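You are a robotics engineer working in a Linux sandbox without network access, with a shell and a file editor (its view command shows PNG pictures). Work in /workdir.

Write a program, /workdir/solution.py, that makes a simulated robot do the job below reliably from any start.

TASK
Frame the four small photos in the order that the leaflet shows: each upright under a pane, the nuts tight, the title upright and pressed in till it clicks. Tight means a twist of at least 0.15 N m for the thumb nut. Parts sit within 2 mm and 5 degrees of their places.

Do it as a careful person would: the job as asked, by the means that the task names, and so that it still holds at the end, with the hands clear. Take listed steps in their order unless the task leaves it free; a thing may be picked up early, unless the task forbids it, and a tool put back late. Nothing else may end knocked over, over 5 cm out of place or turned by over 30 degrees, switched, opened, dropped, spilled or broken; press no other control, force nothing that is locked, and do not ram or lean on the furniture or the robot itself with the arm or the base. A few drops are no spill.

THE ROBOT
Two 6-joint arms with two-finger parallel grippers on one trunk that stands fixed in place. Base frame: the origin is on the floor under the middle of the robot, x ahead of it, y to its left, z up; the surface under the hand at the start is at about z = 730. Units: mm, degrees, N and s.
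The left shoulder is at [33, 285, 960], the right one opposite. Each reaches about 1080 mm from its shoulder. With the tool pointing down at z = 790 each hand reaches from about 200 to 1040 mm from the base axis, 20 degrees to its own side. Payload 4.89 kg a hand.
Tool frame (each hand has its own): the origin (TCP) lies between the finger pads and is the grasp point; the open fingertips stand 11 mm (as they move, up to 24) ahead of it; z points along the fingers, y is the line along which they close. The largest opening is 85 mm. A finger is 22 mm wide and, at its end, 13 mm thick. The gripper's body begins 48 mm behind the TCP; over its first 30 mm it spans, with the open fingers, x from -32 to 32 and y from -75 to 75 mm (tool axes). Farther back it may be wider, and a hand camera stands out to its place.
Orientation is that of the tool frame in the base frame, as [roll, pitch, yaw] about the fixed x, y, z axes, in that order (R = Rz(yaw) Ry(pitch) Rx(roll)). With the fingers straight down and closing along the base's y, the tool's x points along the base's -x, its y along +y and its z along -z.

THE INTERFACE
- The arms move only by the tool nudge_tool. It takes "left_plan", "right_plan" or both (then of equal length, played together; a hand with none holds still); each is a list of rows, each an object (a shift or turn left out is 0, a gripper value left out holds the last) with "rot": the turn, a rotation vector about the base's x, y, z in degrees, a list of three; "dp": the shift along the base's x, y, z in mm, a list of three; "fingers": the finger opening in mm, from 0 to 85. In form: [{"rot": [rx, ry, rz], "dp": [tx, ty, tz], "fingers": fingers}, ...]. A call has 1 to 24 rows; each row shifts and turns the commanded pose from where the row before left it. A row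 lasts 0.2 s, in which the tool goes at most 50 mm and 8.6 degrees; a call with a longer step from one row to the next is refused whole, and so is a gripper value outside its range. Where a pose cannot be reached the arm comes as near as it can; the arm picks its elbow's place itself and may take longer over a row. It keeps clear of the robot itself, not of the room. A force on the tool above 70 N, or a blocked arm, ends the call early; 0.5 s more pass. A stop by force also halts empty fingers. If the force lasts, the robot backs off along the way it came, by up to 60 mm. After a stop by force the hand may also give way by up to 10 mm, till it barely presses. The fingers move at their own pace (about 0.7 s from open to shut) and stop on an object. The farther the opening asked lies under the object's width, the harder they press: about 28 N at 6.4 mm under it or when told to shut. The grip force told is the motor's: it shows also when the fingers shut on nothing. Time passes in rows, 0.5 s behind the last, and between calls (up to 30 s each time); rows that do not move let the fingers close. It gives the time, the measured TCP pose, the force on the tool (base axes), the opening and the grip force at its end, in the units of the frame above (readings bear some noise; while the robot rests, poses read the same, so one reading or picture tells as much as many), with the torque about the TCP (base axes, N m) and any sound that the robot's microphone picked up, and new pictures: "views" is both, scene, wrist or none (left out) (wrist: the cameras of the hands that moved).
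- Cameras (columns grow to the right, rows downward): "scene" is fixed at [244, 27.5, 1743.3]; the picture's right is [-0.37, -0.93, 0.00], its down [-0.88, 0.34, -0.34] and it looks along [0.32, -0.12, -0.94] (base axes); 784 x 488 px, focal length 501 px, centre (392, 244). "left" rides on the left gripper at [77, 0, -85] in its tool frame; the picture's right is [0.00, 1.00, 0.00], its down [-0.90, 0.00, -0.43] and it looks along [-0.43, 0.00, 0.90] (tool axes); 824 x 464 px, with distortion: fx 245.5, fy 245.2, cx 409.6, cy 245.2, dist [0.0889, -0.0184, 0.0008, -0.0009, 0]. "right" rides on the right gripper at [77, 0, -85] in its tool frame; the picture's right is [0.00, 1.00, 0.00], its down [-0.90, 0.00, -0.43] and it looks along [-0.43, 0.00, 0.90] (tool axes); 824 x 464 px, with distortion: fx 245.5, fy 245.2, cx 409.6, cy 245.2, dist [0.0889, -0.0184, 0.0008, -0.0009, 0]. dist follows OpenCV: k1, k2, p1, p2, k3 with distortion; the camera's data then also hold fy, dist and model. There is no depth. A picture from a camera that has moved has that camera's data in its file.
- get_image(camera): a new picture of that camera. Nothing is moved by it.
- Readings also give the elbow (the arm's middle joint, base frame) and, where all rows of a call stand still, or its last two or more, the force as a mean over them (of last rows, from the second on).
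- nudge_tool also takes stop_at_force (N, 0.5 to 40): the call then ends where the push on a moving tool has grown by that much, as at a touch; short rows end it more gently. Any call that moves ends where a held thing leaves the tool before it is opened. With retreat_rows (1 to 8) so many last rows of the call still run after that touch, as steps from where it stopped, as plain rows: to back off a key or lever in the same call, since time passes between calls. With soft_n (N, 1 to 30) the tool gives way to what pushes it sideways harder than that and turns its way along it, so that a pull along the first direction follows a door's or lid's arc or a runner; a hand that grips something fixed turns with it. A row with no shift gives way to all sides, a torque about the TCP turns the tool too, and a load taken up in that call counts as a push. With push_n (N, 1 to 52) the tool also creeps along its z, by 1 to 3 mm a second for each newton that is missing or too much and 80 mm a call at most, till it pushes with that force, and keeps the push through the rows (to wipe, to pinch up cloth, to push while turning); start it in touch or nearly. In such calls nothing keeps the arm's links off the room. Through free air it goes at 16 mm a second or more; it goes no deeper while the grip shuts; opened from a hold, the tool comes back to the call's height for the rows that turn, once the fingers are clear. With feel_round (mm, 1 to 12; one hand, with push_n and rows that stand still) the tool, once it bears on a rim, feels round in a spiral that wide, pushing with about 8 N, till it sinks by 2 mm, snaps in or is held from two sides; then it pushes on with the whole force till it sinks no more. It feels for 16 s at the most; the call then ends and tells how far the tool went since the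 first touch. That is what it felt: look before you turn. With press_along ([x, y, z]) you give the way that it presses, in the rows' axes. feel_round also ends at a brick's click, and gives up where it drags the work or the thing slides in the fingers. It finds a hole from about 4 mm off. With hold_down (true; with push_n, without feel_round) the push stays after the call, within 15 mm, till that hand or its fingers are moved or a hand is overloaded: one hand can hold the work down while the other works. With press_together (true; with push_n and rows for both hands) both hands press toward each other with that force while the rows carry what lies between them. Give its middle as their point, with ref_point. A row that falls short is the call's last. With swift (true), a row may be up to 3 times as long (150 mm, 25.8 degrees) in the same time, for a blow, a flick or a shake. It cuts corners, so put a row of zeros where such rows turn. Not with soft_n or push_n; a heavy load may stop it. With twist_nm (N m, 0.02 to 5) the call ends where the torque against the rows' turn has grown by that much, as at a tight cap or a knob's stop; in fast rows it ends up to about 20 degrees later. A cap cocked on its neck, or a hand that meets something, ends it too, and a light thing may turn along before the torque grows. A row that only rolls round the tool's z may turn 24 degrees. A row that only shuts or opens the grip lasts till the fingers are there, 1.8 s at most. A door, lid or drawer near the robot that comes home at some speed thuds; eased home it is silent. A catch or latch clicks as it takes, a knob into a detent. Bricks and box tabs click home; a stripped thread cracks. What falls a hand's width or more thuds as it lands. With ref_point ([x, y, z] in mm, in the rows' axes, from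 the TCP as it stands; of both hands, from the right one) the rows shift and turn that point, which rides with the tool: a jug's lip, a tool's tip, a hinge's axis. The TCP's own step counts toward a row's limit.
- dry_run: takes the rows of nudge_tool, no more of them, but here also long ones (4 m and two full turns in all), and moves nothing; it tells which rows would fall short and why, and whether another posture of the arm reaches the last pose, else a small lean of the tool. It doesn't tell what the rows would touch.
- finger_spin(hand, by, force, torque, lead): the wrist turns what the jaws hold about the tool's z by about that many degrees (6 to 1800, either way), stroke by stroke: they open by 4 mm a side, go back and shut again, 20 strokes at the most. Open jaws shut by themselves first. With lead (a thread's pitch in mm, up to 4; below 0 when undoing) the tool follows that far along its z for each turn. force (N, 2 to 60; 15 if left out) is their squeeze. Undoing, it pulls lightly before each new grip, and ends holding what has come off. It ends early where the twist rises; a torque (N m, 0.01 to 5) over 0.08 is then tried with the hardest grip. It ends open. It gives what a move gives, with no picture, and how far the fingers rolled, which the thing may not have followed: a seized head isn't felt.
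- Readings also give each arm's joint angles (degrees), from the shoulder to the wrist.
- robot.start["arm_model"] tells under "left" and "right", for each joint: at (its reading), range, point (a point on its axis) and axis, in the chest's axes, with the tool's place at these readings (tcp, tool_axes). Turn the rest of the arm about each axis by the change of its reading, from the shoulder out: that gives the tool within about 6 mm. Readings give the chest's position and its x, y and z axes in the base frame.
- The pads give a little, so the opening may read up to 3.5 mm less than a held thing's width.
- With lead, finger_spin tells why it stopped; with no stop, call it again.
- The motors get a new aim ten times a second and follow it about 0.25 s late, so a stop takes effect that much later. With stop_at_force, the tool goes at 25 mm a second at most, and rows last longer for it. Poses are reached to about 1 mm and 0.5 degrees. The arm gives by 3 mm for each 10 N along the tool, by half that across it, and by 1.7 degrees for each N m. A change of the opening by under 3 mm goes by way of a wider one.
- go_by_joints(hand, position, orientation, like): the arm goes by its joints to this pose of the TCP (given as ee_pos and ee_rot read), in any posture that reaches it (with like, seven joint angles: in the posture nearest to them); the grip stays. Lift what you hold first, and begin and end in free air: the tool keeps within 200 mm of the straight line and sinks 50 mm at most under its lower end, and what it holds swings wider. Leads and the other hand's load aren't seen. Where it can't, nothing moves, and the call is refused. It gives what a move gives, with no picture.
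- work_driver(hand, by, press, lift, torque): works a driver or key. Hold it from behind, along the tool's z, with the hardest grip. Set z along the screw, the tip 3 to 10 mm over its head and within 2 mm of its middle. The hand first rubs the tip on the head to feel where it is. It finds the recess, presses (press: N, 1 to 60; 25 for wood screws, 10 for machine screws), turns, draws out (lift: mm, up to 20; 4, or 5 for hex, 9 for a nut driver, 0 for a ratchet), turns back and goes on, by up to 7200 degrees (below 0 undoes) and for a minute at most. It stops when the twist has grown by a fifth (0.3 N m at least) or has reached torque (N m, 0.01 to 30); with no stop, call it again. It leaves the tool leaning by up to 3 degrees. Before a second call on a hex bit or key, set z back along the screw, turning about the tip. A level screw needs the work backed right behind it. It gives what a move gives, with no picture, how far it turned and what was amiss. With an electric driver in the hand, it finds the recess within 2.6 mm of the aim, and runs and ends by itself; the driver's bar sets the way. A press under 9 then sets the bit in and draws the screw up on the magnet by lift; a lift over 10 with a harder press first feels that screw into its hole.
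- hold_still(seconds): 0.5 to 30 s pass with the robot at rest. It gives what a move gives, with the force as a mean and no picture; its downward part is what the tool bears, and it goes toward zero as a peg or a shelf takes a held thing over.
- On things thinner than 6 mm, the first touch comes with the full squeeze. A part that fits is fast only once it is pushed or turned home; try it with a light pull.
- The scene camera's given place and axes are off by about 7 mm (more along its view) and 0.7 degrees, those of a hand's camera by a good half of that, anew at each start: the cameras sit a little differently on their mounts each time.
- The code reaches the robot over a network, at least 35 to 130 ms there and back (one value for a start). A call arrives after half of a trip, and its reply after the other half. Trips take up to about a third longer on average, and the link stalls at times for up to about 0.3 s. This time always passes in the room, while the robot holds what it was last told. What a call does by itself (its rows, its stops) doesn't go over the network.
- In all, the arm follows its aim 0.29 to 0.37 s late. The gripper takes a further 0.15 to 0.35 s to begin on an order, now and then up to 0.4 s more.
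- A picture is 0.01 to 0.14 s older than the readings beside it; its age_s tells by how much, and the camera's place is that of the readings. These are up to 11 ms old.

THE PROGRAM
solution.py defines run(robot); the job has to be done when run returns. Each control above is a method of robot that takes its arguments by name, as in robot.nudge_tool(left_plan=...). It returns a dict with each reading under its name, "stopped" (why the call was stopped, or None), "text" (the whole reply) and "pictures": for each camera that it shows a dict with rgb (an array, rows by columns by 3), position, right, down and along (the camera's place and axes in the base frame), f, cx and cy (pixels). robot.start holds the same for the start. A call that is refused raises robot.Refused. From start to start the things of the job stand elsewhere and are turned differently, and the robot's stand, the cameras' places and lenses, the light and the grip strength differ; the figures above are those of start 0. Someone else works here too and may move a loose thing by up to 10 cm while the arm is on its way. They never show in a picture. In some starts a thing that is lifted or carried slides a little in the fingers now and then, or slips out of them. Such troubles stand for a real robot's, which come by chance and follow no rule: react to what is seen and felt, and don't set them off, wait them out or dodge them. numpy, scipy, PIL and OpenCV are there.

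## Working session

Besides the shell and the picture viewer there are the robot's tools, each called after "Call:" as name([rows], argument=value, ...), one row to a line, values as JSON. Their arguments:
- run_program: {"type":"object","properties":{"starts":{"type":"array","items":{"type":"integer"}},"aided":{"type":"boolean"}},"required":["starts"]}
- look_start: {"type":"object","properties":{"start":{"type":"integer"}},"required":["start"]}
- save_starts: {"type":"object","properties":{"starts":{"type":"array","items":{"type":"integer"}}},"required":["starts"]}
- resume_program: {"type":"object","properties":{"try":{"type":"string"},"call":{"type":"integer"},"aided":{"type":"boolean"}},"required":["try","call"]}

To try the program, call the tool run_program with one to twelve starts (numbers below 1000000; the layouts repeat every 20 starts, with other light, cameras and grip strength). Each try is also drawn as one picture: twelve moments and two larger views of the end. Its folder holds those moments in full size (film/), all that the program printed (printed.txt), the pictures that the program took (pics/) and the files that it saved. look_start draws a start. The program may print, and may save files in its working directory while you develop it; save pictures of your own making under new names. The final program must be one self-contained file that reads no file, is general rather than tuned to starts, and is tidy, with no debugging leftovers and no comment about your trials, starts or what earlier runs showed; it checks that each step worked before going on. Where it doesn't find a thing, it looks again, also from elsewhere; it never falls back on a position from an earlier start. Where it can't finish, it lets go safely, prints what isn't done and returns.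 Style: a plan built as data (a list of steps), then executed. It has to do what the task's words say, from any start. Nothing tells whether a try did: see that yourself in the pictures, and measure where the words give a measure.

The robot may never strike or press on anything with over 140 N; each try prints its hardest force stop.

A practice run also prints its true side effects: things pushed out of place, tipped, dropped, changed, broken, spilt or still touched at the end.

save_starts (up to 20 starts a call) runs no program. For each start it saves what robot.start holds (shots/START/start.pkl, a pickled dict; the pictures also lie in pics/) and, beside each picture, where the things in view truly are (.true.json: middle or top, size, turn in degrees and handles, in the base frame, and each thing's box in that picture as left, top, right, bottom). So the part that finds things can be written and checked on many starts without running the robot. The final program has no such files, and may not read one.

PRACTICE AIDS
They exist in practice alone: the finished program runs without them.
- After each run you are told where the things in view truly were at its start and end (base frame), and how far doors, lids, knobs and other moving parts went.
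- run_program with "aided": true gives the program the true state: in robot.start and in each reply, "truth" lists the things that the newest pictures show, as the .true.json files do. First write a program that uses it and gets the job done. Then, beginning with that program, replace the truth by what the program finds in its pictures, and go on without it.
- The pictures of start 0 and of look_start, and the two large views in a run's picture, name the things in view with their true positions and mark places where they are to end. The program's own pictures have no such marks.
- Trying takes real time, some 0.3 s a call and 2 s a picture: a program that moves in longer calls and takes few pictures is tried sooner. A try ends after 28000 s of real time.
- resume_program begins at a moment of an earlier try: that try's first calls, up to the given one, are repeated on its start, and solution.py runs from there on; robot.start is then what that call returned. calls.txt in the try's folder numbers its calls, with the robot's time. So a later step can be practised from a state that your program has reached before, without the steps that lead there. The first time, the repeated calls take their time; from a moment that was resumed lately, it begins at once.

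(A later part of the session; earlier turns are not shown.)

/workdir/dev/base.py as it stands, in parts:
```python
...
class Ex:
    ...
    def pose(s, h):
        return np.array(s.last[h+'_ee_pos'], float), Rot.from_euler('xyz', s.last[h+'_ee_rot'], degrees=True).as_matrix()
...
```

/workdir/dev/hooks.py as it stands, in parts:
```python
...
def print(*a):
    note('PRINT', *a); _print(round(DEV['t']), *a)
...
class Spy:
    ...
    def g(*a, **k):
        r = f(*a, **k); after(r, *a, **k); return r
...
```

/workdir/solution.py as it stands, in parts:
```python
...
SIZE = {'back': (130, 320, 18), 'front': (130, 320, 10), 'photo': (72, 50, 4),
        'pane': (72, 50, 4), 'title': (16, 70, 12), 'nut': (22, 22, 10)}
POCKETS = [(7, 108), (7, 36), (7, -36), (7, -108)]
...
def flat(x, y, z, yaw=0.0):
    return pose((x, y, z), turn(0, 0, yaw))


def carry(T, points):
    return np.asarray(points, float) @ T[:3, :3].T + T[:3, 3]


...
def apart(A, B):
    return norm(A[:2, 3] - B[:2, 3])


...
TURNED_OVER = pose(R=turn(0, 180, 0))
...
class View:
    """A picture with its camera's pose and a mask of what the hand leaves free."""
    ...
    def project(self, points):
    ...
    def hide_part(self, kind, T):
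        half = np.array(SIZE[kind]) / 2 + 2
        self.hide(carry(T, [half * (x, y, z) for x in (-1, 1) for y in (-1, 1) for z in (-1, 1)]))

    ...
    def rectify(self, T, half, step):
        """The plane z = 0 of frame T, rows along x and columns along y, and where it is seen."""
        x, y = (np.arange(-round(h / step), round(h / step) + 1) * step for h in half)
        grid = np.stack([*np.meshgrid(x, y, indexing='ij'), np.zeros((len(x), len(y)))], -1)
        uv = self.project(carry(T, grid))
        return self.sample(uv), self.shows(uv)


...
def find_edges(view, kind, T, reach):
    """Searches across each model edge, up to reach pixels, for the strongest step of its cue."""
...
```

```bash
cd /workdir; cat > dev/show.py <<'EOF'
"""show.py RUN LOOK kind [out]: draws model edges of a part at its true pose and the found edges"""
import sys, pickle, glob, json, cv2, numpy as np
sys.path.insert(0,'/workdir/dev')
from see import *
def load(run):
    vs = pickle.load(open(f'/workdir/runs/{run}/views.pkl','rb'))
    pics = sorted(p for p in glob.glob(f'/workdir/runs/{run}/pics/*.png') if not p.split('/')[-1].startswith('000') and 'scene' not in p)
    return vs, pics
def view(vs, pics, k):
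    d = vs[k]; rgb = cv2.imread(pics[k])[..., ::-1]
    pic = dict(rgb=rgb, f=d['focal'][0], fy=d['focal'][1], cx=d['centre'][0]+.5, cy=d['centre'][1]+.5, dist=d['dist'])
    v = View(pic, d['hand'] @ TURNED_OVER, d['mount'], d['opening'])
    return v, d
def truth(d, name):
    out = []
    for t in d['truth']:
        if name in t['name'] and 'parts board' not in t['name']:
            c = np.array(t['centre'], float)
            if name == 'back': c[2] -= 9.5
            out.append(flat(*c, t['yaw'] + 90))
    return out
def draw(v, kind, T, S=2, reach=2.5):
    im = np.ascontiguousarray(cv2.resize(v.rgb.astype(np.uint8), None, fx=S, fy=S, interpolation=cv2.INTER_CUBIC)[..., ::-1])
    m = cv2.resize(v.free, None, fx=S, fy=S, interpolation=cv2.INTER_NEAREST) == 0
    im[m] = im[m] * 0.7 + np.array([40,0,40])
    if T is not None:
        p, uv, n, w, _ = find_edges(v, kind, T, reach)
        for a, b, ww in zip(v.project(carry(T, p)), uv, w):
            cv2.circle(im, tuple(((a + .5) * S).astype(int)), 1, (255, 0, 0), -1)
            cv2.circle(im, tuple(((b + .5) * S).astype(int)), 1, (0, int(255*ww), int(255*(1-ww))), -1)
    return im
if __name__ == '__main__':
    vs, pics = load(sys.argv[1])
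    ims = []
    for k in sys.argv[2].split(','):
        v, d = view(vs, pics, int(k))
        kind = sys.argv[3] if len(sys.argv) > 3 else None
        Ts = truth(d, kind) if kind else []
        if d['held'] and kind and kind not in d['held'][0]:
            v.hide_part(next(k for k in SIZE if k in d['held'][0]), d['hand'] @ d['held'][1])
        S = 2 if ',' not in sys.argv[2] else 1
        ims.append(draw(v, kind, min(Ts, key=lambda T: apart(T, d['hand'])) if Ts else None, S))
    if len(ims) > 1:
        if len(ims) % 2: ims.append(ims[0] * 0)
        ims = [np.hstack(ims[i:i+2]) for i in range(0, len(ims), 2)]
    cv2.imwrite('/tmp/v.png', np.vstack(ims))
EOF
python dev/show.py 010_start0 14,17 back; grep -v '      \. ' runs/010_start5/notes.txt | sed -n 1,80p | cut -c1-170
```

```text
   0.0 STEP None
   6.8     look 0
   6.8   search front [676.3  -6.8 754.9] y0.2 t0.0 err [-3.7 -6.8  0.9] yaw 0.2 truetilt 0
  13.4     look 1
  15.5     look 2
  18.3     look 3
  21.8     look 4
  25.2     look 5
  25.2   calibrate [-3.6  2.5  1.8] [680.    0.1 753.3] y0.0 t0.0 0.99 err [-0.   0.1 -0.7] yaw 0.0 truetilt 0
  38.3   calibrate [-3.6  2.4  1.4] [680.    0.1 753.7] y0.0 t0.0 0.99 err [-0.   0.1 -0.3] yaw 0.0 truetilt 0
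  41.7     look 6
  49.9     look 7
  52.1     look 8
  55.0     look 9
  58.4     look 10
  61.9     look 11
  61.9   calibrate [-2.1 -0.6 -0.2] [680.    0.3 753.7] y-0.0 t0.0 0.99 err [-0.   0.3 -0.3] yaw -0.0 truetilt 0
  66.4     look 12
  66.4   survey back [893.6 -93.6 746.5] y-179.9 t0.0 err [ 0.6  0.4 -1. ] yaw 0.1 truetilt 0
  66.4   survey spring photo [773.4 333.7 754.5] y3.8 t0.0 err [-1.6 -1.3  3.5] yaw -0.2 truetilt 0
  66.4   survey summer photo [665.1 239.9 754.2] y1.1 t0.0 err [ 0.1 -0.1  3.2] yaw 0.1 truetilt 0
  66.4   survey fall photo [774.  239.9 753.3] y-2.0 t0.0 err [-1.  -0.1  2.3] yaw 0.0 truetilt 0
  66.4   survey winter photo [665.2 334.3 752.5] y-4.9 t0.0 err [ 0.2 -0.7  1.5] yaw 0.1 truetilt 0
  66.4   survey pane 1 [ 775.9 -239.6  753.6] y3.3 t0.0 err [0.9 0.4 2.6] yaw 0.3 truetilt 0
  66.4   survey pane 2 [ 664.7 -239.6  752.9] y-1.0 t0.0 err [-0.3  0.4  1.9] yaw 0.0 truetilt 0
  66.4   survey pane 3 [774.8 334.4 751.6] y4.1 t0.0 err [ -0.2 574.4   0.6] yaw 1.1 truetilt 0
  66.4   survey pane 4 [775.4 240.  753.8] y177.9 t0.0 err [  0.4 480.    2.8] yaw 174.9 truetilt 0
  66.4   survey front [680.    0.3 753.7] y-0.0 t0.0 err [-0.   0.3 -0.3] yaw -0.0 truetilt 0
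  66.4   survey nut 1 [ 952.1 -477.1  743.7] y0.0 t0.0 err [ 106.1 -574.1   -0.3] yaw 132.0 truetilt 0
  66.4   survey nut 2 [874.2 404.6 743.7] y0.0 t0.0 err [-0.8 -5.4  4.7] yaw -83.0 truetilt 29
  66.4   survey nut 3 [846.2 100.6 743.7] y0.0 t0.0 err [ 0.2  3.6 -0.3] yaw 132.0 truetilt 0
  66.4   survey nut 4 [ 939.  -486.9  743.7] y0.0 t0.0 err [  93.  -583.9   -0.3] yaw 132.0 truetilt 0
  66.4   survey title [ 913.1 -357.9  744.5] y-117.0 t0.0 err [ 0.1  1.1 -0.5] yaw 0.0 truetilt 0
  66.4 STEP back
  98.4     look 13
  99.8     look 14
  99.8     fit inspect back [893.4 -93.3 747.1] y179.9 t0.0 moved [-0.2  0.3  0.7] agree 0.48 sight 0.96 err [ 0.4  0.7 -0.4] yaw -0.1 truetilt 0
  99.8     fit inspect back [893.4 -93.3 747.1] y179.9 t0.0 moved [-0.2  0.3  8.7] agree 0.48 sight 0.96 err [ 0.4  0.7 -0.4] yaw -0.1 truetilt 0
  99.8     fit inspect back [893.4 -93.3 747.1] y179.9 t0.0 moved [-0.2  0.3 -7.3] agree 0.48 sight 0.96 err [ 0.4  0.7 -0.4] yaw -0.1 truetilt 0
  99.8   inspect back right False [893.6 -93.6 746.5] y-179.9 t0.0
 102.0     look 15
 106.0     look 16
 110.2     look 17
 122.1     look 18
 134.0     look 19
 145.6     look 20
 145.6   search back [892.9 -93.5 747.9] y-180.0 t0.0 err [-0.1  0.5  0.4] yaw 0.0 truetilt 0
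 157.8     look 21
 159.2     look 22
 159.2     fit inspect back [893.3 -93.4 747.4] y179.9 t0.0 moved [ 0.4  0.1 -0.6] agree 0.48 sight 0.96 err [ 0.3  0.6 -0.1] yaw -0.1 truetilt 0
 159.2     fit inspect back [893.3 -93.4 747.4] y179.9 t0.0 moved [0.4 0.1 7.4] agree 0.48 sight 0.96 err [ 0.3  0.6 -0.1] yaw -0.1 truetilt 0
 159.2     fit inspect back [893.3 -93.4 747.4] y179.9 t0.0 moved [ 0.4  0.1 -8.6] agree 0.48 sight 0.96 err [ 0.3  0.6 -0.1] yaw -0.1 truetilt 0
 159.2   inspect back right False [892.9 -93.5 747.9] y-180.0 t0.0
 161.4     look 23
 165.3     look 24
 169.3     look 25
 169.3   search back [991.6 -93.6 747.2] y0.0 t0.0 err [98.6  0.4 -0.3] yaw -180.0 truetilt 0
 173.9     look 26
 175.3     look 27
 175.3     fit inspect back [991.3 -93.6 747.5] y-0.3 t0.0 moved [-0.2  0.   0.3] agree 0.45 sight 0.84 err [98.3  0.4 -0. ] yaw 179.7 truetilt 0
 175.3     fit inspect back [991.3 -93.6 747.5] y-0.3 t0.0 moved [-0.2  0.   8.3] agree 0.45 sight 0.84 err [98.3  0.4  0. ] yaw 179.7 truetilt 0
 175.3     fit inspect back [991.3 -93.6 747.5] y-0.3 t0.0 moved [-0.3  0.  -7.7] agree 0.45 sight 0.84 err [98.3  0.4  0. ] yaw 179.7 truetilt 0
 175.3   inspect back right False [991.6 -93.6 747.2] y0.0 t0.0
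 177.4     look 28
 181.4     look 29
 185.5     look 30
 197.8     look 31
 209.8     look 32
 221.2     look 33
 221.2   search back [891.7 -58.8 750.7] y-180.0 t0.0 err [-1.3 35.2  3.2] yaw 0.0 truetilt 0
 233.5     look 34
 234.9     look 35
 234.9     fit inspect back [889.1 -60.3 756.1] y177.8 t0.0 moved [-2.6 -1.6  5.4] agree 0.2 sight 0.94 err [-3.9 33.7  8.6] yaw -2.2 truetilt 0
 234.9     fit inspect back [889.2 -61.  755.4] y177.9 t0.0 moved [-2.6 -2.2 12.7] agree 0.21 sight 0.95 err [-3.8 33.   7.9] yaw -2.1 truetilt 0
 234.9     fit inspect back [889.1 -60.3 756.1] y177.8 t0.0 moved [-2.6 -1.5 -2.6] agree 0.2 sight 0.94 err [-3.9 33.7  8.6] yaw -2.2 truetilt 0
 234.9   inspect back right False [891.7 -58.8 750.7] y-180.0 t0.0
 237.1     look 36
 241.1     look 37
 245.5     look 38
 245.5   search back [991.4 -93.4 747.4] y-0.0 t0.0 err [98.4  0.6 -0.1] yaw 180.0 truetilt 0
```

View /tmp/v.png

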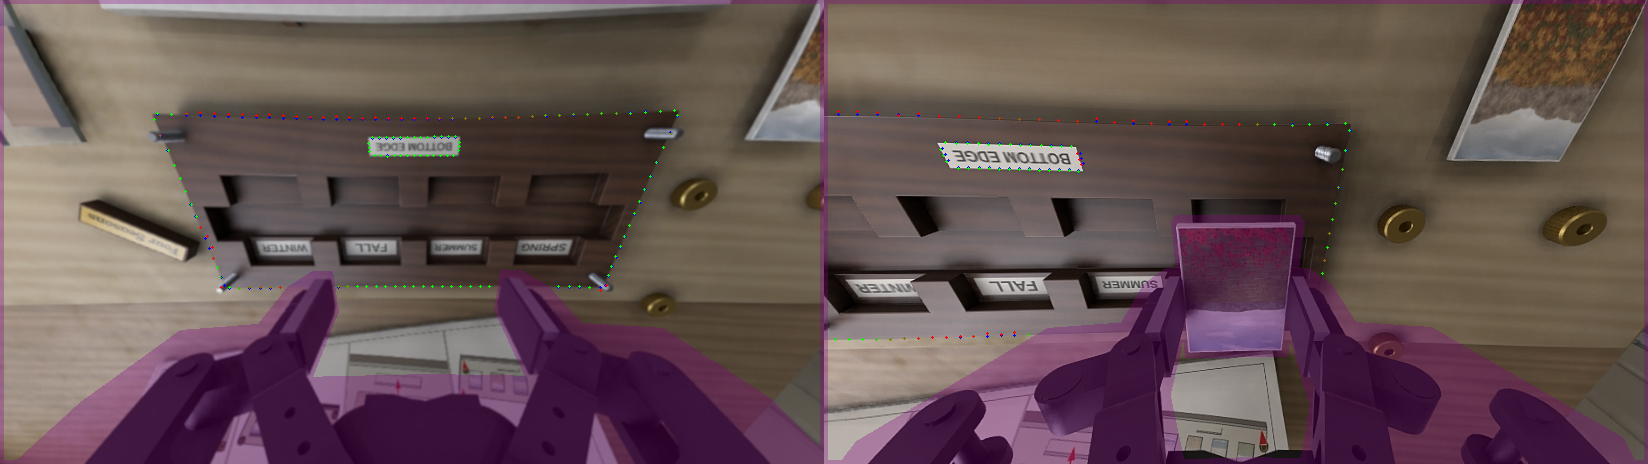

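```bash
cd /workdir; python dev/show.py 010_start5 13,14,20,25 back; grep -v '      \. ' runs/010_start12/notes.txt | sed -n 28,110p | cut -c1-170
```

```text
  62.8   survey front [528.1 -15.4 753.8] y0.2 t0.0 err [ 0.1 -0.4 -0.2] yaw 0.2 truetilt 0
  62.8   survey nut 1 [ 804.5 -479.9  743.8] y0.0 t0.0 err [  -0.5 -410.9    3.8] yaw 83.0 truetilt 39
  62.8   survey nut 2 [753.  340.7 743.8] y0.0 t0.0 err [-1.  -0.3 -0.2] yaw -155.0 truetilt 0
  62.8   survey nut 3 [803.  -59.3 743.8] y0.0 t0.0 err [-2.   9.7  3.8] yaw 83.0 truetilt 39
  62.8   survey nut 4 [ 774.5 -279.9  743.8] y0.0 t0.0 err [ -30.5 -210.9    3.8] yaw 83.0 truetilt 39
  62.8   survey title [ 785.1 -298.5  744. ] y29.5 t0.0 err [ 0.1 -0.5 -1. ] yaw 0.5 truetilt 0
  62.8 STEP back
  95.1     look 13
  96.5     look 14
  96.5     fit inspect back [705.1 -14.5 747.3] y0.1 t0.0 moved [-0.7 -0.2  0.7] agree 0.71 sight 0.97 err [ 0.1  0.5 -0.2] yaw 0.1 truetilt 0
  96.5     fit inspect back [705.1 -14.5 747.3] y0.1 t0.0 moved [-0.7 -0.2  8.7] agree 0.71 sight 0.97 err [ 0.1  0.5 -0.2] yaw 0.1 truetilt 0
  96.5     fit inspect back [705.1 -14.5 747.3] y0.1 t0.0 moved [-0.7 -0.2 -7.3] agree 0.71 sight 0.97 err [ 0.1  0.5 -0.2] yaw 0.1 truetilt 0
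  96.5     fit grounded back [705.2 -14.7 747.8] y0.1 t0.0 moved [ 0.1 -0.2 -0. ] agree 0.68 sight 0.94 err [0.2 0.3 0.3] yaw 0.1 truetilt 0
  96.5   inspect back right True [705.2 -14.7 747.8] y0.1 t0.0
  96.5 STEP spring photo
 104.5     look 15
 105.9     look 16
 105.9     fit inspect photo [622.  319.8 750.8] y4.3 t0.6 moved [ 2.2  1.6 -4. ] agree 0.99 sight 0.97 err [-0.  -0.2 -0.2] yaw 0.3 truetilt 0
 105.9     fit inspect photo [622.  319.8 750.8] y4.3 t0.6 moved [2.2 1.6 4. ] agree 0.99 sight 0.97 err [-0.  -0.2 -0.2] yaw 0.3 truetilt 0
 105.9     fit inspect photo [622.  319.8 750.8] y4.3 t0.6 moved [  2.2   1.6 -12. ] agree 0.99 sight 0.97 err [-0.  -0.2 -0.2] yaw 0.3 truetilt 0
 105.9     fit grounded photo [621.9 319.6 750.8] y4.3 t0.0 moved [-0.  -0.1  0. ] agree 0.99 sight 1.0 err [-0.1 -0.4 -0.2] yaw 0.3 truetilt 0
 105.9   inspect spring photo left True [621.9 319.6 750.8] y4.3 t0.0
 116.4   took spring photo left held [ -0.9   0.  -18.2] y0.0 t0.0
 118.7     look 17
 118.7     fit check_seat photo [711.7  91.2 790.3] y0.1 t0.9 moved [-0.5 -0.1  0.5] agree 1.0 sight 0.69 err [-0.3  0.2  0.3] yaw 0.1 truetilt 1
 118.7     fit check_seat photo [711.8  91.2 789.8] y0.1 t0.1 moved [-0.4 -0.1  0. ] agree 0.8 sight 0.69 err [-0.2  0.2 -0.2] yaw 0.1 truetilt 1
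 118.7   seat True [ -0.9   0.  -18.2] y0.0 t0.0
 118.7     fit fetch back [705.5 -15.  747.8] y0.1 t0.0 moved [ 0.4 -0.3 -0. ] agree 0.54 sight 0.66 err [ 0.5 -0.   0.3] yaw 0.1 truetilt 0
 127.5   set down [534.9  56.6 760.8] y0.2 t0.0
 136.2     look 18
 136.2   search back [705.2 -14.5 747.5] y0.2 t0.0 err [ 0.2  0.5 -0. ] yaw 0.2 truetilt 0
 140.2     look 19
 141.6     look 20
 141.6     fit inspect back [705.1 -14.6 747.1] y0.2 t0.0 moved [-0.1 -0.1 -0.3] agree 0.72 sight 0.97 err [ 0.1  0.4 -0.4] yaw 0.2 truetilt 0
 141.6     fit inspect back [705.1 -14.6 747.1] y0.2 t0.0 moved [-0.1 -0.1  7.7] agree 0.72 sight 0.97 err [ 0.1  0.4 -0.4] yaw 0.2 truetilt 0
 141.6     fit inspect back [705.1 -14.6 747.1] y0.2 t0.0 moved [-0.1 -0.1 -8.3] agree 0.72 sight 0.97 err [ 0.1  0.4 -0.4] yaw 0.2 truetilt 0
 141.6     fit grounded back [704.9 -14.5 747.8] y0.2 t0.0 moved [-0.2  0.1 -0. ] agree 0.65 sight 0.94 err [-0.1  0.5  0.3] yaw 0.2 truetilt 0
 141.6   inspect back right True [704.9 -14.5 747.8] y0.2 t0.0
 143.9     look 21
 145.2     look 22
 145.2     fit inspect photo [535.7  57.3 760.4] y0.1 t1.8 moved [ 0.4 -0.4 -0.3] agree 0.77 sight 0.97 err [ 0.7 -0.7 -0.6] yaw 0.1 truetilt 0
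 145.2     fit inspect photo [535.7  57.3 760.4] y0.1 t1.8 moved [ 0.4 -0.4  7.7] agree 0.77 sight 0.97 err [ 0.7 -0.7 -0.6] yaw 0.1 truetilt 0
 145.2     fit inspect photo [534.5  55.9 770.8] y-1.4 t20.3 moved [-0.8 -1.8  2. ] agree 0.49 sight 0.94 err [-0.5 -2.1  9.8] yaw -1.4 truetilt 0
 145.2     fit grounded photo [535.8  57.6 760.8] y-0.0 t0.0 moved [0.1 0.3 0. ] agree 0.77 sight 1.0 err [ 0.8 -0.4 -0.2] yaw -0.0 truetilt 0
 145.2   inspect spring photo right True [535.8  57.6 760.8] y-0.0 t0.0
 155.6   took spring photo right held [ -0.8   0.  -17.5] y0.0 t0.1
 157.9 PRINT spring photo: stopped in row 6 (right hand): the held thing left the tool; the commanded pose is now the measured one
 168.5     look 23
 168.5   search spring photo [711.1  98.3 753.9] y1.4 t0.0 err [-0.9  0.3 -1.1] yaw 0.4 truetilt 10
 173.4     look 24
 174.7     look 25
 174.7     fit inspect photo [712.   98.  754.8] y1.4 t10.6 moved [ 0.9 -0.2  0.9] agree 1.0 sight 0.98 err [-0.   0.  -0.2] yaw 0.4 truetilt 10
 174.7     fit inspect photo [712.   98.  754.8] y1.4 t10.6 moved [ 0.9 -0.2  8.9] agree 1.0 sight 0.98 err [-0.   0.  -0.2] yaw 0.4 truetilt 10
 174.7     fit inspect photo [712.   98.  754.8] y1.4 t10.6 moved [ 0.9 -0.2 -7.1] agree 1.0 sight 0.98 err [-0.   0.  -0.2] yaw 0.4 truetilt 10
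 174.7   inspect spring photo left True [712.   98.  754.8] y1.4 t10.6
 182.5 PRINT spring photo: the spring photo is not in the fingers
 188.0     look 26
 188.0   search spring photo [711.4  93.  751.4] y-0.1 t0.0 err [-0.6 -0.   0.4] yaw -0.1 truetilt 0
 192.7     look 27
 194.1     look 28
 194.1     fit inspect photo [712.5  93.  749.6] y-0.0 t0.5 moved [ 1.1  0.1 -1.8] agree 0.97 sight 0.99 err [ 0.5  0.  -1.4] yaw -0.0 truetilt 0
 194.1     fit inspect photo [712.5  93.  749.6] y-0.0 t0.5 moved [1.1 0.1 6.2] agree 0.97 sight 0.99 err [ 0.5  0.  -1.4] yaw -0.0 truetilt 0
 194.1     fit inspect photo [712.5  93.  749.6] y-0.0 t0.5 moved [ 1.1  0.1 -9.8] agree 0.97 sight 0.99 err [ 0.5  0.  -1.4] yaw -0.0 truetilt 0
 194.1     fit grounded photo [712.   92.9 750.8] y-0.0 t0.0 moved [-0.5 -0.1 -0. ] agree 0.96 sight 1.0 err [-0.  -0.1 -0.2] yaw -0.0 truetilt 0
 194.1   inspect spring photo left True [712.   92.9 750.8] y-0.0 t0.0
 205.0   took spring photo left held [ -0.3   0.  -18.1] y0.0 t0.0
 206.1     look 29
 206.1     fit check_seat photo [710.6  92.6 791.1] y0.1 t0.6 moved [-0.4 -0.2 -0.2] agree 1.0 sight 0.7 err [-0.4 -0.4  0.1] yaw 0.1 truetilt 0
 206.1     fit check_seat photo [710.5  92.6 791.3] y0.1 t0.3 moved [-0.6 -0.2  0. ] agree 0.98 sight 0.69 err [-0.5 -0.4  0.3] yaw 0.1 truetilt 0
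 206.1   seat True [ -0.3   0.  -18.1] y0.0 t0.0
 206.1     fit fetch back [705.1 -15.1 747.8] y0.2 t0.0 moved [ 0.2 -0.6 -0. ] agree 0.49 sight 0.66 err [ 0.1 -0.1  0.3] yaw 0.2 truetilt 0
 207.9 PRINT spring photo: stopped in row 6 (left hand): the held thing left the tool; the commanded pose is now the measured one
 218.0     look 30
 218.0   search back [705.  -15.  747.4] y0.2 t0.0 err [ 0.   0.  -0.1] yaw 0.2 truetilt 0
 221.7     look 31
 223.0     look 32
 223.0     fit inspect back [705.1 -14.7 747.2] y0.2 t0.0 moved [ 0.1  0.3 -0.2] agree 0.66 sight 0.97 err [ 0.1  0.3 -0.3] yaw 0.2 truetilt 0
 223.0     fit inspect back [705.1 -14.7 747.2] y0.2 t0.0 moved [0.1 0.3 7.8] agree 0.66 sight 0.97 err [ 0.1  0.3 -0.3] yaw 0.2 truetilt 0
 223.0     fit inspect back [705.1 -14.7 747.2] y0.2 t0.0 moved [ 0.1  0.3 -8.2] agree 0.66 sight 0.97 err [ 0.1  0.3 -0.3] yaw 0.2 truetilt 0
 223.0     fit grounded back [704.9 -14.5 747.8] y0.2 t0.0 moved [-0.2  0.2 -0. ] agree 0.62 sight 0.94 err [-0.1  0.5  0.3] yaw 0.2 truetilt 0
 223.0   inspect back right True [704.9 -14.5 747.8] y0.2 t0.0
 231.8     look 33
 231.8   search spring photo [605.8  75.  756.6] y-1.5 t0.0 err [ 0.8 -1.  -3.4] yaw 0.5 truetilt 2
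```

View /tmp/v.png

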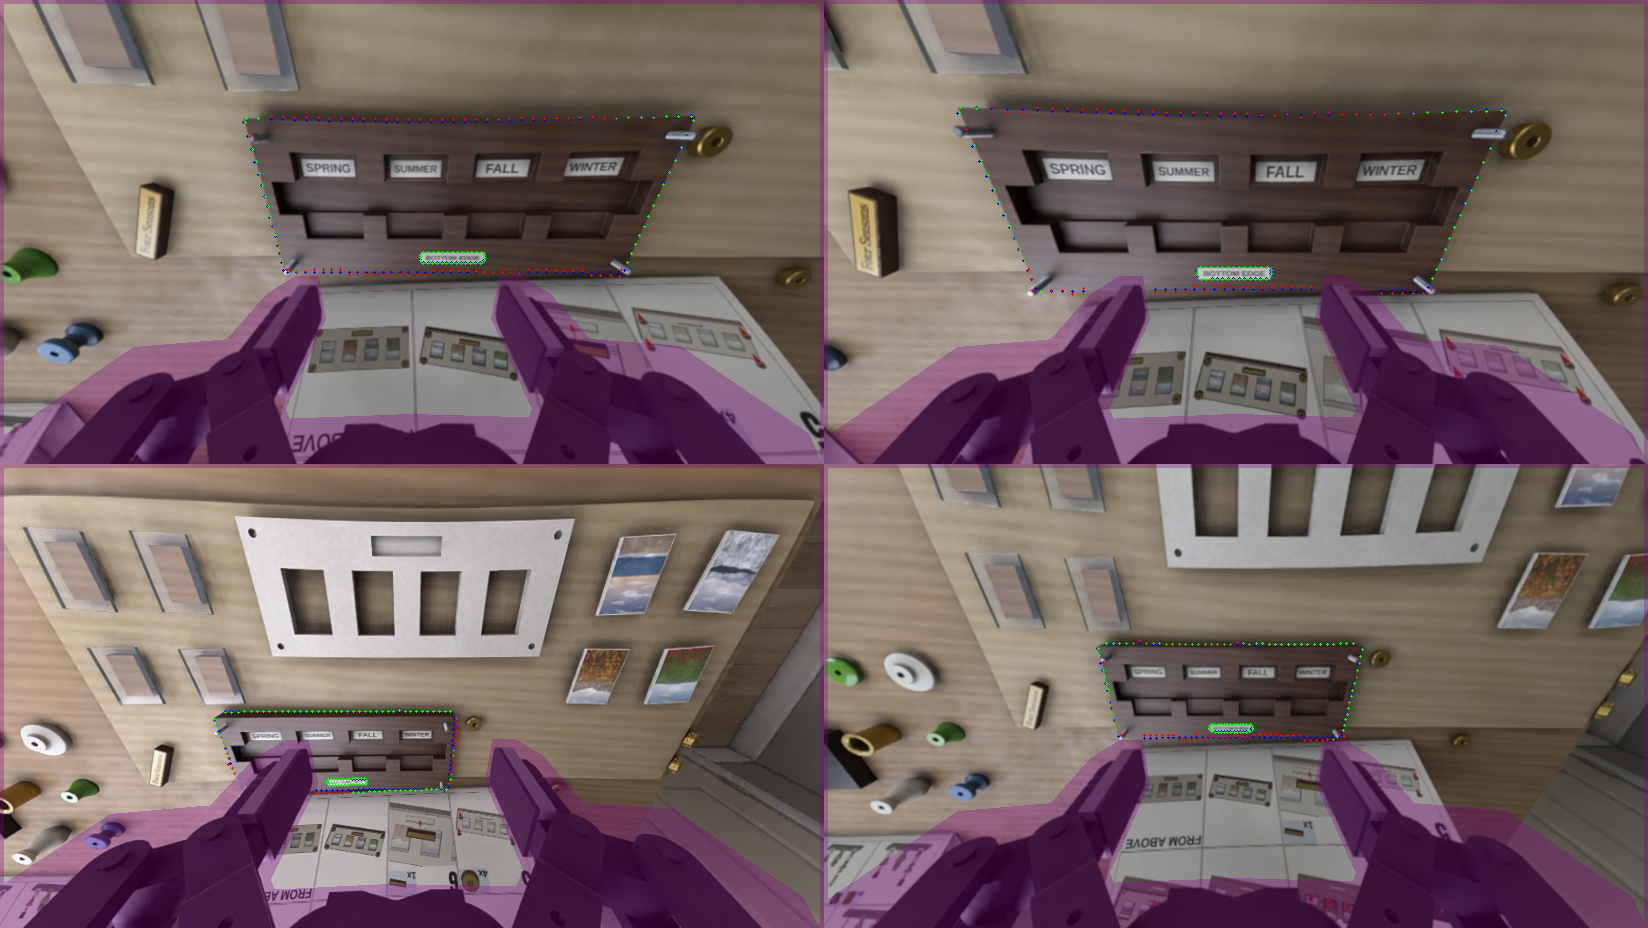

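```bash
cd /workdir; grep -n -B6 -A3 'left the tool' runs/010_start12/notes.txt | grep -v 'fit \|PRINT' | cut -c1-210 | head -70; grep -c 'took' runs/010_start*/notes.txt; grep -c 'PRINT.*left the tool' runs/010_start*/notes.txt; grep 'took\|PRINT' runs/010_start12/notes.txt | cut -c1-100 | head -30
```

```text
123- 149.6       . 74 r nudge_ 5 [ -0.1  -0.3 -21.4] [] {'stop_at_force': 6} -> [536.4  58.9 788.1] [180.   -0.1 179.9] F [-0.4 -0.5 -0.5] w 61.1   
124- 151.4       . 75 r nudge_ 6 [  0.   0. -10.] [] {'stop_at_force': 5} -> [536.5  59.9 778.1] [180.   -0.1 179.9] F [ 0.  -0.2  0.3] w 61.1   
125- 152.9       . 76 r nudge_ 1 [0 0 0] [40]  -> [536.6  59.9 778.3] [180.   -0.1 179.9] F [-0.1  0.3  0.5] w 49.7   
126- 154.3       . 77 r nudge_ 4 [0. 0. 6.] []  -> [536.6  58.6 784.2] [180.   -0.1 179.9] F [0.2 1.2 0.6] w 49.7   
127- 155.6       . 78 r nudge_ 3 [ 0.   0.  25.6] []  -> [536.6  58.8 809.8] [180.   -0.1 179.9] F [-0.4 -0.5 -0.1] w 49.7   
128- 155.6   took spring photo right held [ -0.8   0.  -17.5] y0.0 t0.1
129: 157.9       . 79 r nudge_ 6 [176.3  35.5  -0. ] []  -> [713.8  95.6 812.2] [180.   -0.1 179.9] F [-0.2  0.5  0.2] w 39.9 stopped in row 6 (right hand): the held thing left the tool; the commanded pose is n
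131- 159.1       . 80 r nudge_ 1 [0 0 0] [56]  -> [713.8  95.6 812.2] [180.   -0.1 179.9] F [-0.6  0.2 -0.5] w 56.7   
132- 160.6       . 81 r nudge_ 4 [ 0.   0.  87.8] []  -> [711.3  93.9 900.7] [180.   -0.1 179.9] F [-0.2 -0.2  0.1] w 56.7   
133- 164.9       . 82 r nudge_ 18 [-262.5 -614.8   99.6] []  -> [ 452.3 -519.5 1001.4] [179.9  -0.1 179.9] F [0.6 0.7 0.5] w 55.8   
--
173- 206.1       . 109 l nudge_ 2 [0.2 0.6 0.1] []  -> [711.4  92.7 809.4] [ 179.7    0.  -180. ] F [ 0.3 -1.  -0.6] w 49.6   
174- 206.1     look 29
177- 206.1   seat True [ -0.3   0.  -18.1] y0.0 t0.0
179: 207.9       . 111 l nudge_ 6 [-176.6  -36.7    0.1] []  -> [578.9  65.6 811.1] [ 179.7    0.1 -180. ] F [-0.2  0.  -0.3] w 40.3 stopped in row 6 (left hand): the held thing left the tool; the commanded pos
181- 209.2       . 112 l nudge_ 1 [0 0 0] [56]  -> [580.5  64.9 812.6] [ 179.7    0.3 -180. ] F [-1.5 -0.2 -0.4] w 56.4   
182- 210.7       . 113 l nudge_ 4 [ 0.   0.  88.9] []  -> [578.5  67.  899.9] [ 179.7    0.3 -180. ] F [0.  0.  0.5] w 56.4   
183- 214.2       . 114 l nudge_ 14 [-128.7  453.7  100. ] []  -> [ 451.9  519.4 1001.9] [ 179.7    0.3 -180. ] F [ 0.2  0.7 -0.2] w 56.4   
--
255- 281.3       . 157 r nudge_ 5 [ -0.1   0.2 -21.5] [] {'stop_at_force': 6} -> [537.1  56.7 788.9] [-180.    -0.1  179.8] F [-0.1 -0.4  0.5] w 61.1   
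256- 283.1       . 158 r nudge_ 6 [  0.   0. -10.] [] {'stop_at_force': 5} -> [536.8  56.8 778.8] [-180.    -0.1  179.8] F [-0.3 -0.3 -0.8] w 61.1   
257- 284.6       . 159 r nudge_ 1 [0 0 0] [40]  -> [536.8  56.8 778.9] [-180.    -0.1  179.8] F [ 0.5  0.8 -0.6] w 50.1   
258- 286.1       . 160 r nudge_ 4 [0. 0. 6.] []  -> [536.4  56.6 785.2] [-180.    -0.1  179.8] F [-0.3 -0.4  0.4] w 50.1   
259- 287.4       . 161 r nudge_ 3 [ 0.   0.  25.4] []  -> [535.3  57.9 810.3] [-180.    -0.1  179.8] F [-0.5 -0.5  0.3] w 50.1   
260- 287.4   took spring photo right held [ -1.    0.  -18.1] y0.0 t0.1
261: 289.1       . 162 r nudge_ 6 [176.6  36.3  -0.1] []  -> [698.7  88.  810.9] [-179.9   -0.4  179.8] F [0.2 0.4 0.5] w 40.2 stopped in row 6 (right hand): the held thing left the tool; the commanded pose is 
263- 290.4       . 163 r nudge_ 1 [0 0 0] [56]  -> [698.5  88.2 810.4] [-179.8   -0.5  179.8] F [-0.6 -0.1  0. ] w 56.1   
264- 291.9       . 164 r nudge_ 4 [ 0.   0.  89.1] []  -> [699.8  87.4 900.8] [-179.8   -0.5  179.8] F [ 0.1 -0.7  0.2] w 56.1   
265- 296.2       . 165 r nudge_ 18 [-249.2 -607.7   99.6] []  -> [ 449.6 -519.6  995.4] [-180.     0.1  179.9] F [-0.4 -0.2  0.1] w 56.1   
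--
323- 348.8       . 200 r nudge_ 5 [  0.   -0.1 -21.5] [] {'stop_at_force': 6} -> [535.1  56.9 786.5] [-180.     0.1  179.9] F [-0.3  0.6  0.7] w 60.9   
324- 350.6       . 201 r nudge_ 6 [  0.   0. -10.] [] {'stop_at_force': 5} -> [536.   58.  776.9] [-180.     0.1  179.9] F [-0.4 -0.6 -0.2] w 60.9   
325- 351.9       . 202 r nudge_ 1 [0 0 0] [40]  -> [536.  58. 777.] [-180.     0.1  179.9] F [ 0.3 -0.7  1.1] w 50.2   
326- 353.3       . 203 r nudge_ 4 [0. 0. 6.] []  -> [534.8  58.9 783.2] [-180.     0.1  179.9] F [0.1 0.  0.1] w 50.2   
327- 354.6       . 204 r nudge_ 3 [ 0.   0.  25.8] []  -> [535.   59.  808.7] [-180.     0.1  179.9] F [ 0.3 -0.5  0.1] w 50.2   
328- 354.6   took spring photo right held [ -0.8   0.  -16.2] y0.0 t0.1
329: 356.2       . 205 r nudge_ 6 [177.2  35.4   0.2] []  -> [670.7  84.1 812.3] [-179.9    0.   180. ] F [0.1 0.4 0.3] w 40.3 stopped in row 6 (right hand): the held thing left the tool; the commanded pose is 
331- 357.5       . 206 r nudge_ 1 [0 0 0] [56]  -> [670.   83.6 810.4] [-179.8   -0.3  179.9] F [ 0.4  0.2 -0.1] w 55.7   
332- 359.0       . 207 r nudge_ 4 [ 0.   0.  87.7] []  -> [671.9  85.1 894. ] [-179.8   -0.3  179.9] F [-0.3  0.2 -0.1] w 55.7   
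333- 363.2       . 208 r nudge_ 18 [-221.3 -604.6  103. ] []  -> [ 448.1 -519.2 1000.4] [-179.9   -0.3  179.9] F [ 0.7 -0.4  0.3] w 55.7   
runs/010_start0/notes.txt:50
runs/010_start12/notes.txt:7
runs/010_start5/notes.txt:0
runs/010_start0/notes.txt:0
runs/010_start12/notes.txt:4
runs/010_start5/notes.txt:0
 116.4   took spring photo left held [ -0.9   0.  -18.2] y0.0 t0.0
 155.6   took spring photo right held [ -0.8   0.  -17.5] y0.0 t0.1
 157.9 PRINT spring photo: stopped in row 6 (right hand): the held thing left the tool; the commande
 182.5 PRINT spring photo: the spring photo is not in the fingers
 205.0   took spring photo left held [ -0.3   0.  -18.1] y0.0 t0.0
 207.9 PRINT spring photo: stopped in row 6 (left hand): the held thing left the tool; the commanded
 248.6   took spring photo left held [ -1.1   0.  -17.5] y0.0 t0.1
 287.4   took spring photo right held [ -1.    0.  -18.1] y0.0 t0.1
 289.1 PRINT spring photo: stopped in row 6 (right hand): the held thing left the tool; the commande
 316.3   took spring photo left held [ -0.3   0.  -19.1] y0.0 t0.0
 354.6   took spring photo right held [ -0.8   0.  -16.2] y0.0 t0.1
 356.2 PRINT spring photo: stopped in row 6 (right hand): the held thing left the tool; the commande
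 377.7 PRINT spring photo: the fingers met something beside the spring photo
 385.6 PRINT spring photo: the fingers met something beside the spring photo
 393.6 PRINT spring photo: the fingers met something beside the spring photo
 401.6 PRINT spring photo: the fingers met something beside the spring photo
 409.6 PRINT spring photo: the fingers met something beside the spring photo
 410.6 PRINT Not done: spring photo, summer photo, fall photo, winter photo, pane 1, pane 2, pane 3,
 415.5 PRINT end; feels None cpu 157 pics 62
```

```bash
cd /workdir; cat > /tmp/r.py <<'EOF'
import sys; sys.path.insert(0,'/workdir/dev')
from show import *
ims=[]
for run,k in (('010_start5',14),('010_start0',14)):
    vs,pics=load(run); v,d=view(vs,pics,k); T=truth(d,'back')[0]; T[2,3]=748
    rgb,seen=v.rectify(T@pose((0,0,1)),(70,165),0.2)
    ims.append(rgb[::-1,::-1,::-1].astype(np.uint8))
    if run=='010_start5':
        L=rgb.mean(-1)
        for px,py in POCKETS:
            j=int((py+165)/0.2); 
            col=L[:,j-90:j-70].mean(1); g=np.gradient(gaussian_filter1d(col,2)); 
            a=int((15+70)/.2); b=int((48+70)/.2)
            x0=(a+g[a:b].argmax())*.2-70; x1=(a+g[a:b].argmin())*.2-70
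            i=int((x0+2+70)/.2); row=L[i-3:i+3].mean(0); g=np.gradient(gaussian_filter1d(row,2))
            y0=(j-130+g[j-130:j].argmax())*.2-165; y1=(j+g[j:j+130].argmin())*.2-165
            print(x0,x1,y0-py,y1-py)
cv2.imwrite('/tmp/v.png',np.vstack(ims))
EOF
python /tmp/r.py; grep -i 'nut' /tmp/all.txt | head -5; head -30 /tmp/all.txt
```

```text
24.400000000000006 37.60000000000001 -22.19999999999999 19.80000000000001
24.400000000000006 37.60000000000001 -21.799999999999983 20.400000000000006
24.0 37.400000000000006 -21.799999999999997 20.400000000000006
23.80000000000001 37.400000000000006 -21.400000000000006 20.60000000000001
    thumb nut [637.0, 359.0, 739.0] [22.0, 22.0, 10.0] -11.0 32 [728.0, 751.0] {}
    thumb nut [697.0, 156.0, 744.0] [22.0, 22.0, 10.0] -71.0 0 [739.0, 749.0] {}
    thumb nut [699.0, 251.0, 744.0] [22.0, 22.0, 10.0] 45.0 0 [739.0, 749.0] {}
    thumb nut [799.0, 173.0, 744.0] [22.0, 22.0, 10.0] 41.0 0 [739.0, 749.0] {}
    thumb nut [722.0, 316.0, 744.0] [22.0, 22.0, 10.0] -30.0 0 [739.0, 749.0] {}
START 0 [610.1, 174.3, 1003.0] [-180.0, 0.0, 180.0] [592.4, -233.7, 1047.9] [-180.0, 0.0, 180.0] [-0.0, 0.3, 960.0] [ 244.    27.5 1743.3] 501.0 245.5
    acrylic pane [515.0, -385.0, 751.0] [50.0, 72.0, 4.0] -93.0 0 [749.0, 753.0] {}
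    acrylic pane [515.0, -290.0, 751.0] [50.0, 72.0, 4.0] -91.0 0 [749.0, 753.0] {}
    acrylic pane [625.0, -385.0, 751.0] [50.0, 72.0, 4.0] -89.0 0 [749.0, 753.0] {}
    acrylic pane [625.0, -290.0, 751.0] [50.0, 72.0, 4.0] -87.0 0 [749.0, 753.0] {}
    four-window front [530.0, -50.0, 754.0] [320.0, 130.0, 10.0] -90.0 0 [749.0, 759.0] {}
    pocketed back board [707.0, -50.0, 757.0] [320.0, 130.0, 37.0] -90.0 0 [739.0, 776.0] {}
    seasons frame parts board [625.0, -50.0, 739.0] [800.0, 350.0, 19.0] -90.0 0 [730.0, 749.0] {}
    small autumn photo [625.0, 190.0, 751.0] [50.0, 72.0, 4.0] -92.0 0 [749.0, 753.0] {}
    small beach photo [515.0, 190.0, 751.0] [50.0, 72.0, 4.0] -89.0 0 [749.0, 753.0] {}
    small poppy photo [625.0, 285.0, 751.0] [50.0, 72.0, 4.0] -86.0 0 [749.0, 753.0] {}
    small snow photo [515.0, 285.0, 751.0] [50.0, 72.0, 4.0] -95.0 0 [749.0, 753.0] {}
    thumb nut [637.0, 359.0, 739.0] [22.0, 22.0, 10.0] -11.0 32 [728.0, 751.0] {}
    thumb nut [697.0, 156.0, 744.0] [22.0, 22.0, 10.0] -71.0 0 [739.0, 749.0] {}
    thumb nut [699.0, 251.0, 744.0] [22.0, 22.0, 10.0] 45.0 0 [739.0, 749.0] {}
    thumb nut [799.0, 173.0, 744.0] [22.0, 22.0, 10.0] 41.0 0 [739.0, 749.0] {}
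    title plate [725.0, -264.0, 745.0] [70.0, 16.0, 12.0] -122.0 0 [739.0, 751.0] {}
START 1 [530.0, 298.0, 1071.1] [-180.0, 0.0, -180.0] [552.5, -94.6, 1003.0] [180.0, 0.0, 180.0] [0.1, 0.0, 960.1] [ 177.5  -74.9 2114.2] 670.4 245.5
    acrylic pane [508.0, -290.0, 751.0] [50.0, 72.0, 4.0] -94.0 0 [749.0, 753.0] {}
    acrylic pane [509.0, -195.0, 751.0] [50.0, 72.0, 4.0] -92.0 0 [749.0, 753.0] {}
    acrylic pane [618.0, -292.0, 751.0] [50.0, 72.0, 4.0] -90.0 0 [749.0, 753.0] {}
    acrylic pane [619.0, -197.0, 751.0] [50.0, 72.0, 4.0] -88.0 0 [749.0, 753.0] {}
    four-window front [527.0, 44.0, 754.0] [320.0, 130.0, 10.0] -91.0 0 [749.0, 759.0] {}
    pocketed back board [704.0, 42.0, 757.0] [320.0, 130.0, 37.0] -91.0 0 [739.0, 776.0] {}
    seasons frame parts board [622.0, 43.0, 739.0] [800.0, 350.0, 19.0] -91.0 0 [730.0, 749.0] {}
    small autumn photo [625.0, 283.0, 751.0] [50.0, 72.0, 4.0] -93.0 0 [749.0, 753.0] {}
    small beach photo [515.0, 284.0, 751.0] [50.0, 72.0, 4.0] -90.0 0 [749.0, 753.0] {}
    small poppy photo [626.0, 378.0, 751.0] [50.0, 72.0, 4.0] -87.0 0 [749.0, 753.0] {}
    small snow photo [516.0, 379.0, 751.0] [50.0, 72.0, 4.0] -96.0 0 [749.0, 753.0] {}
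    thumb nut [722.0, 316.0, 744.0] [22.0, 22.0, 10.0] -30.0 0 [739.0, 749.0] {}
```

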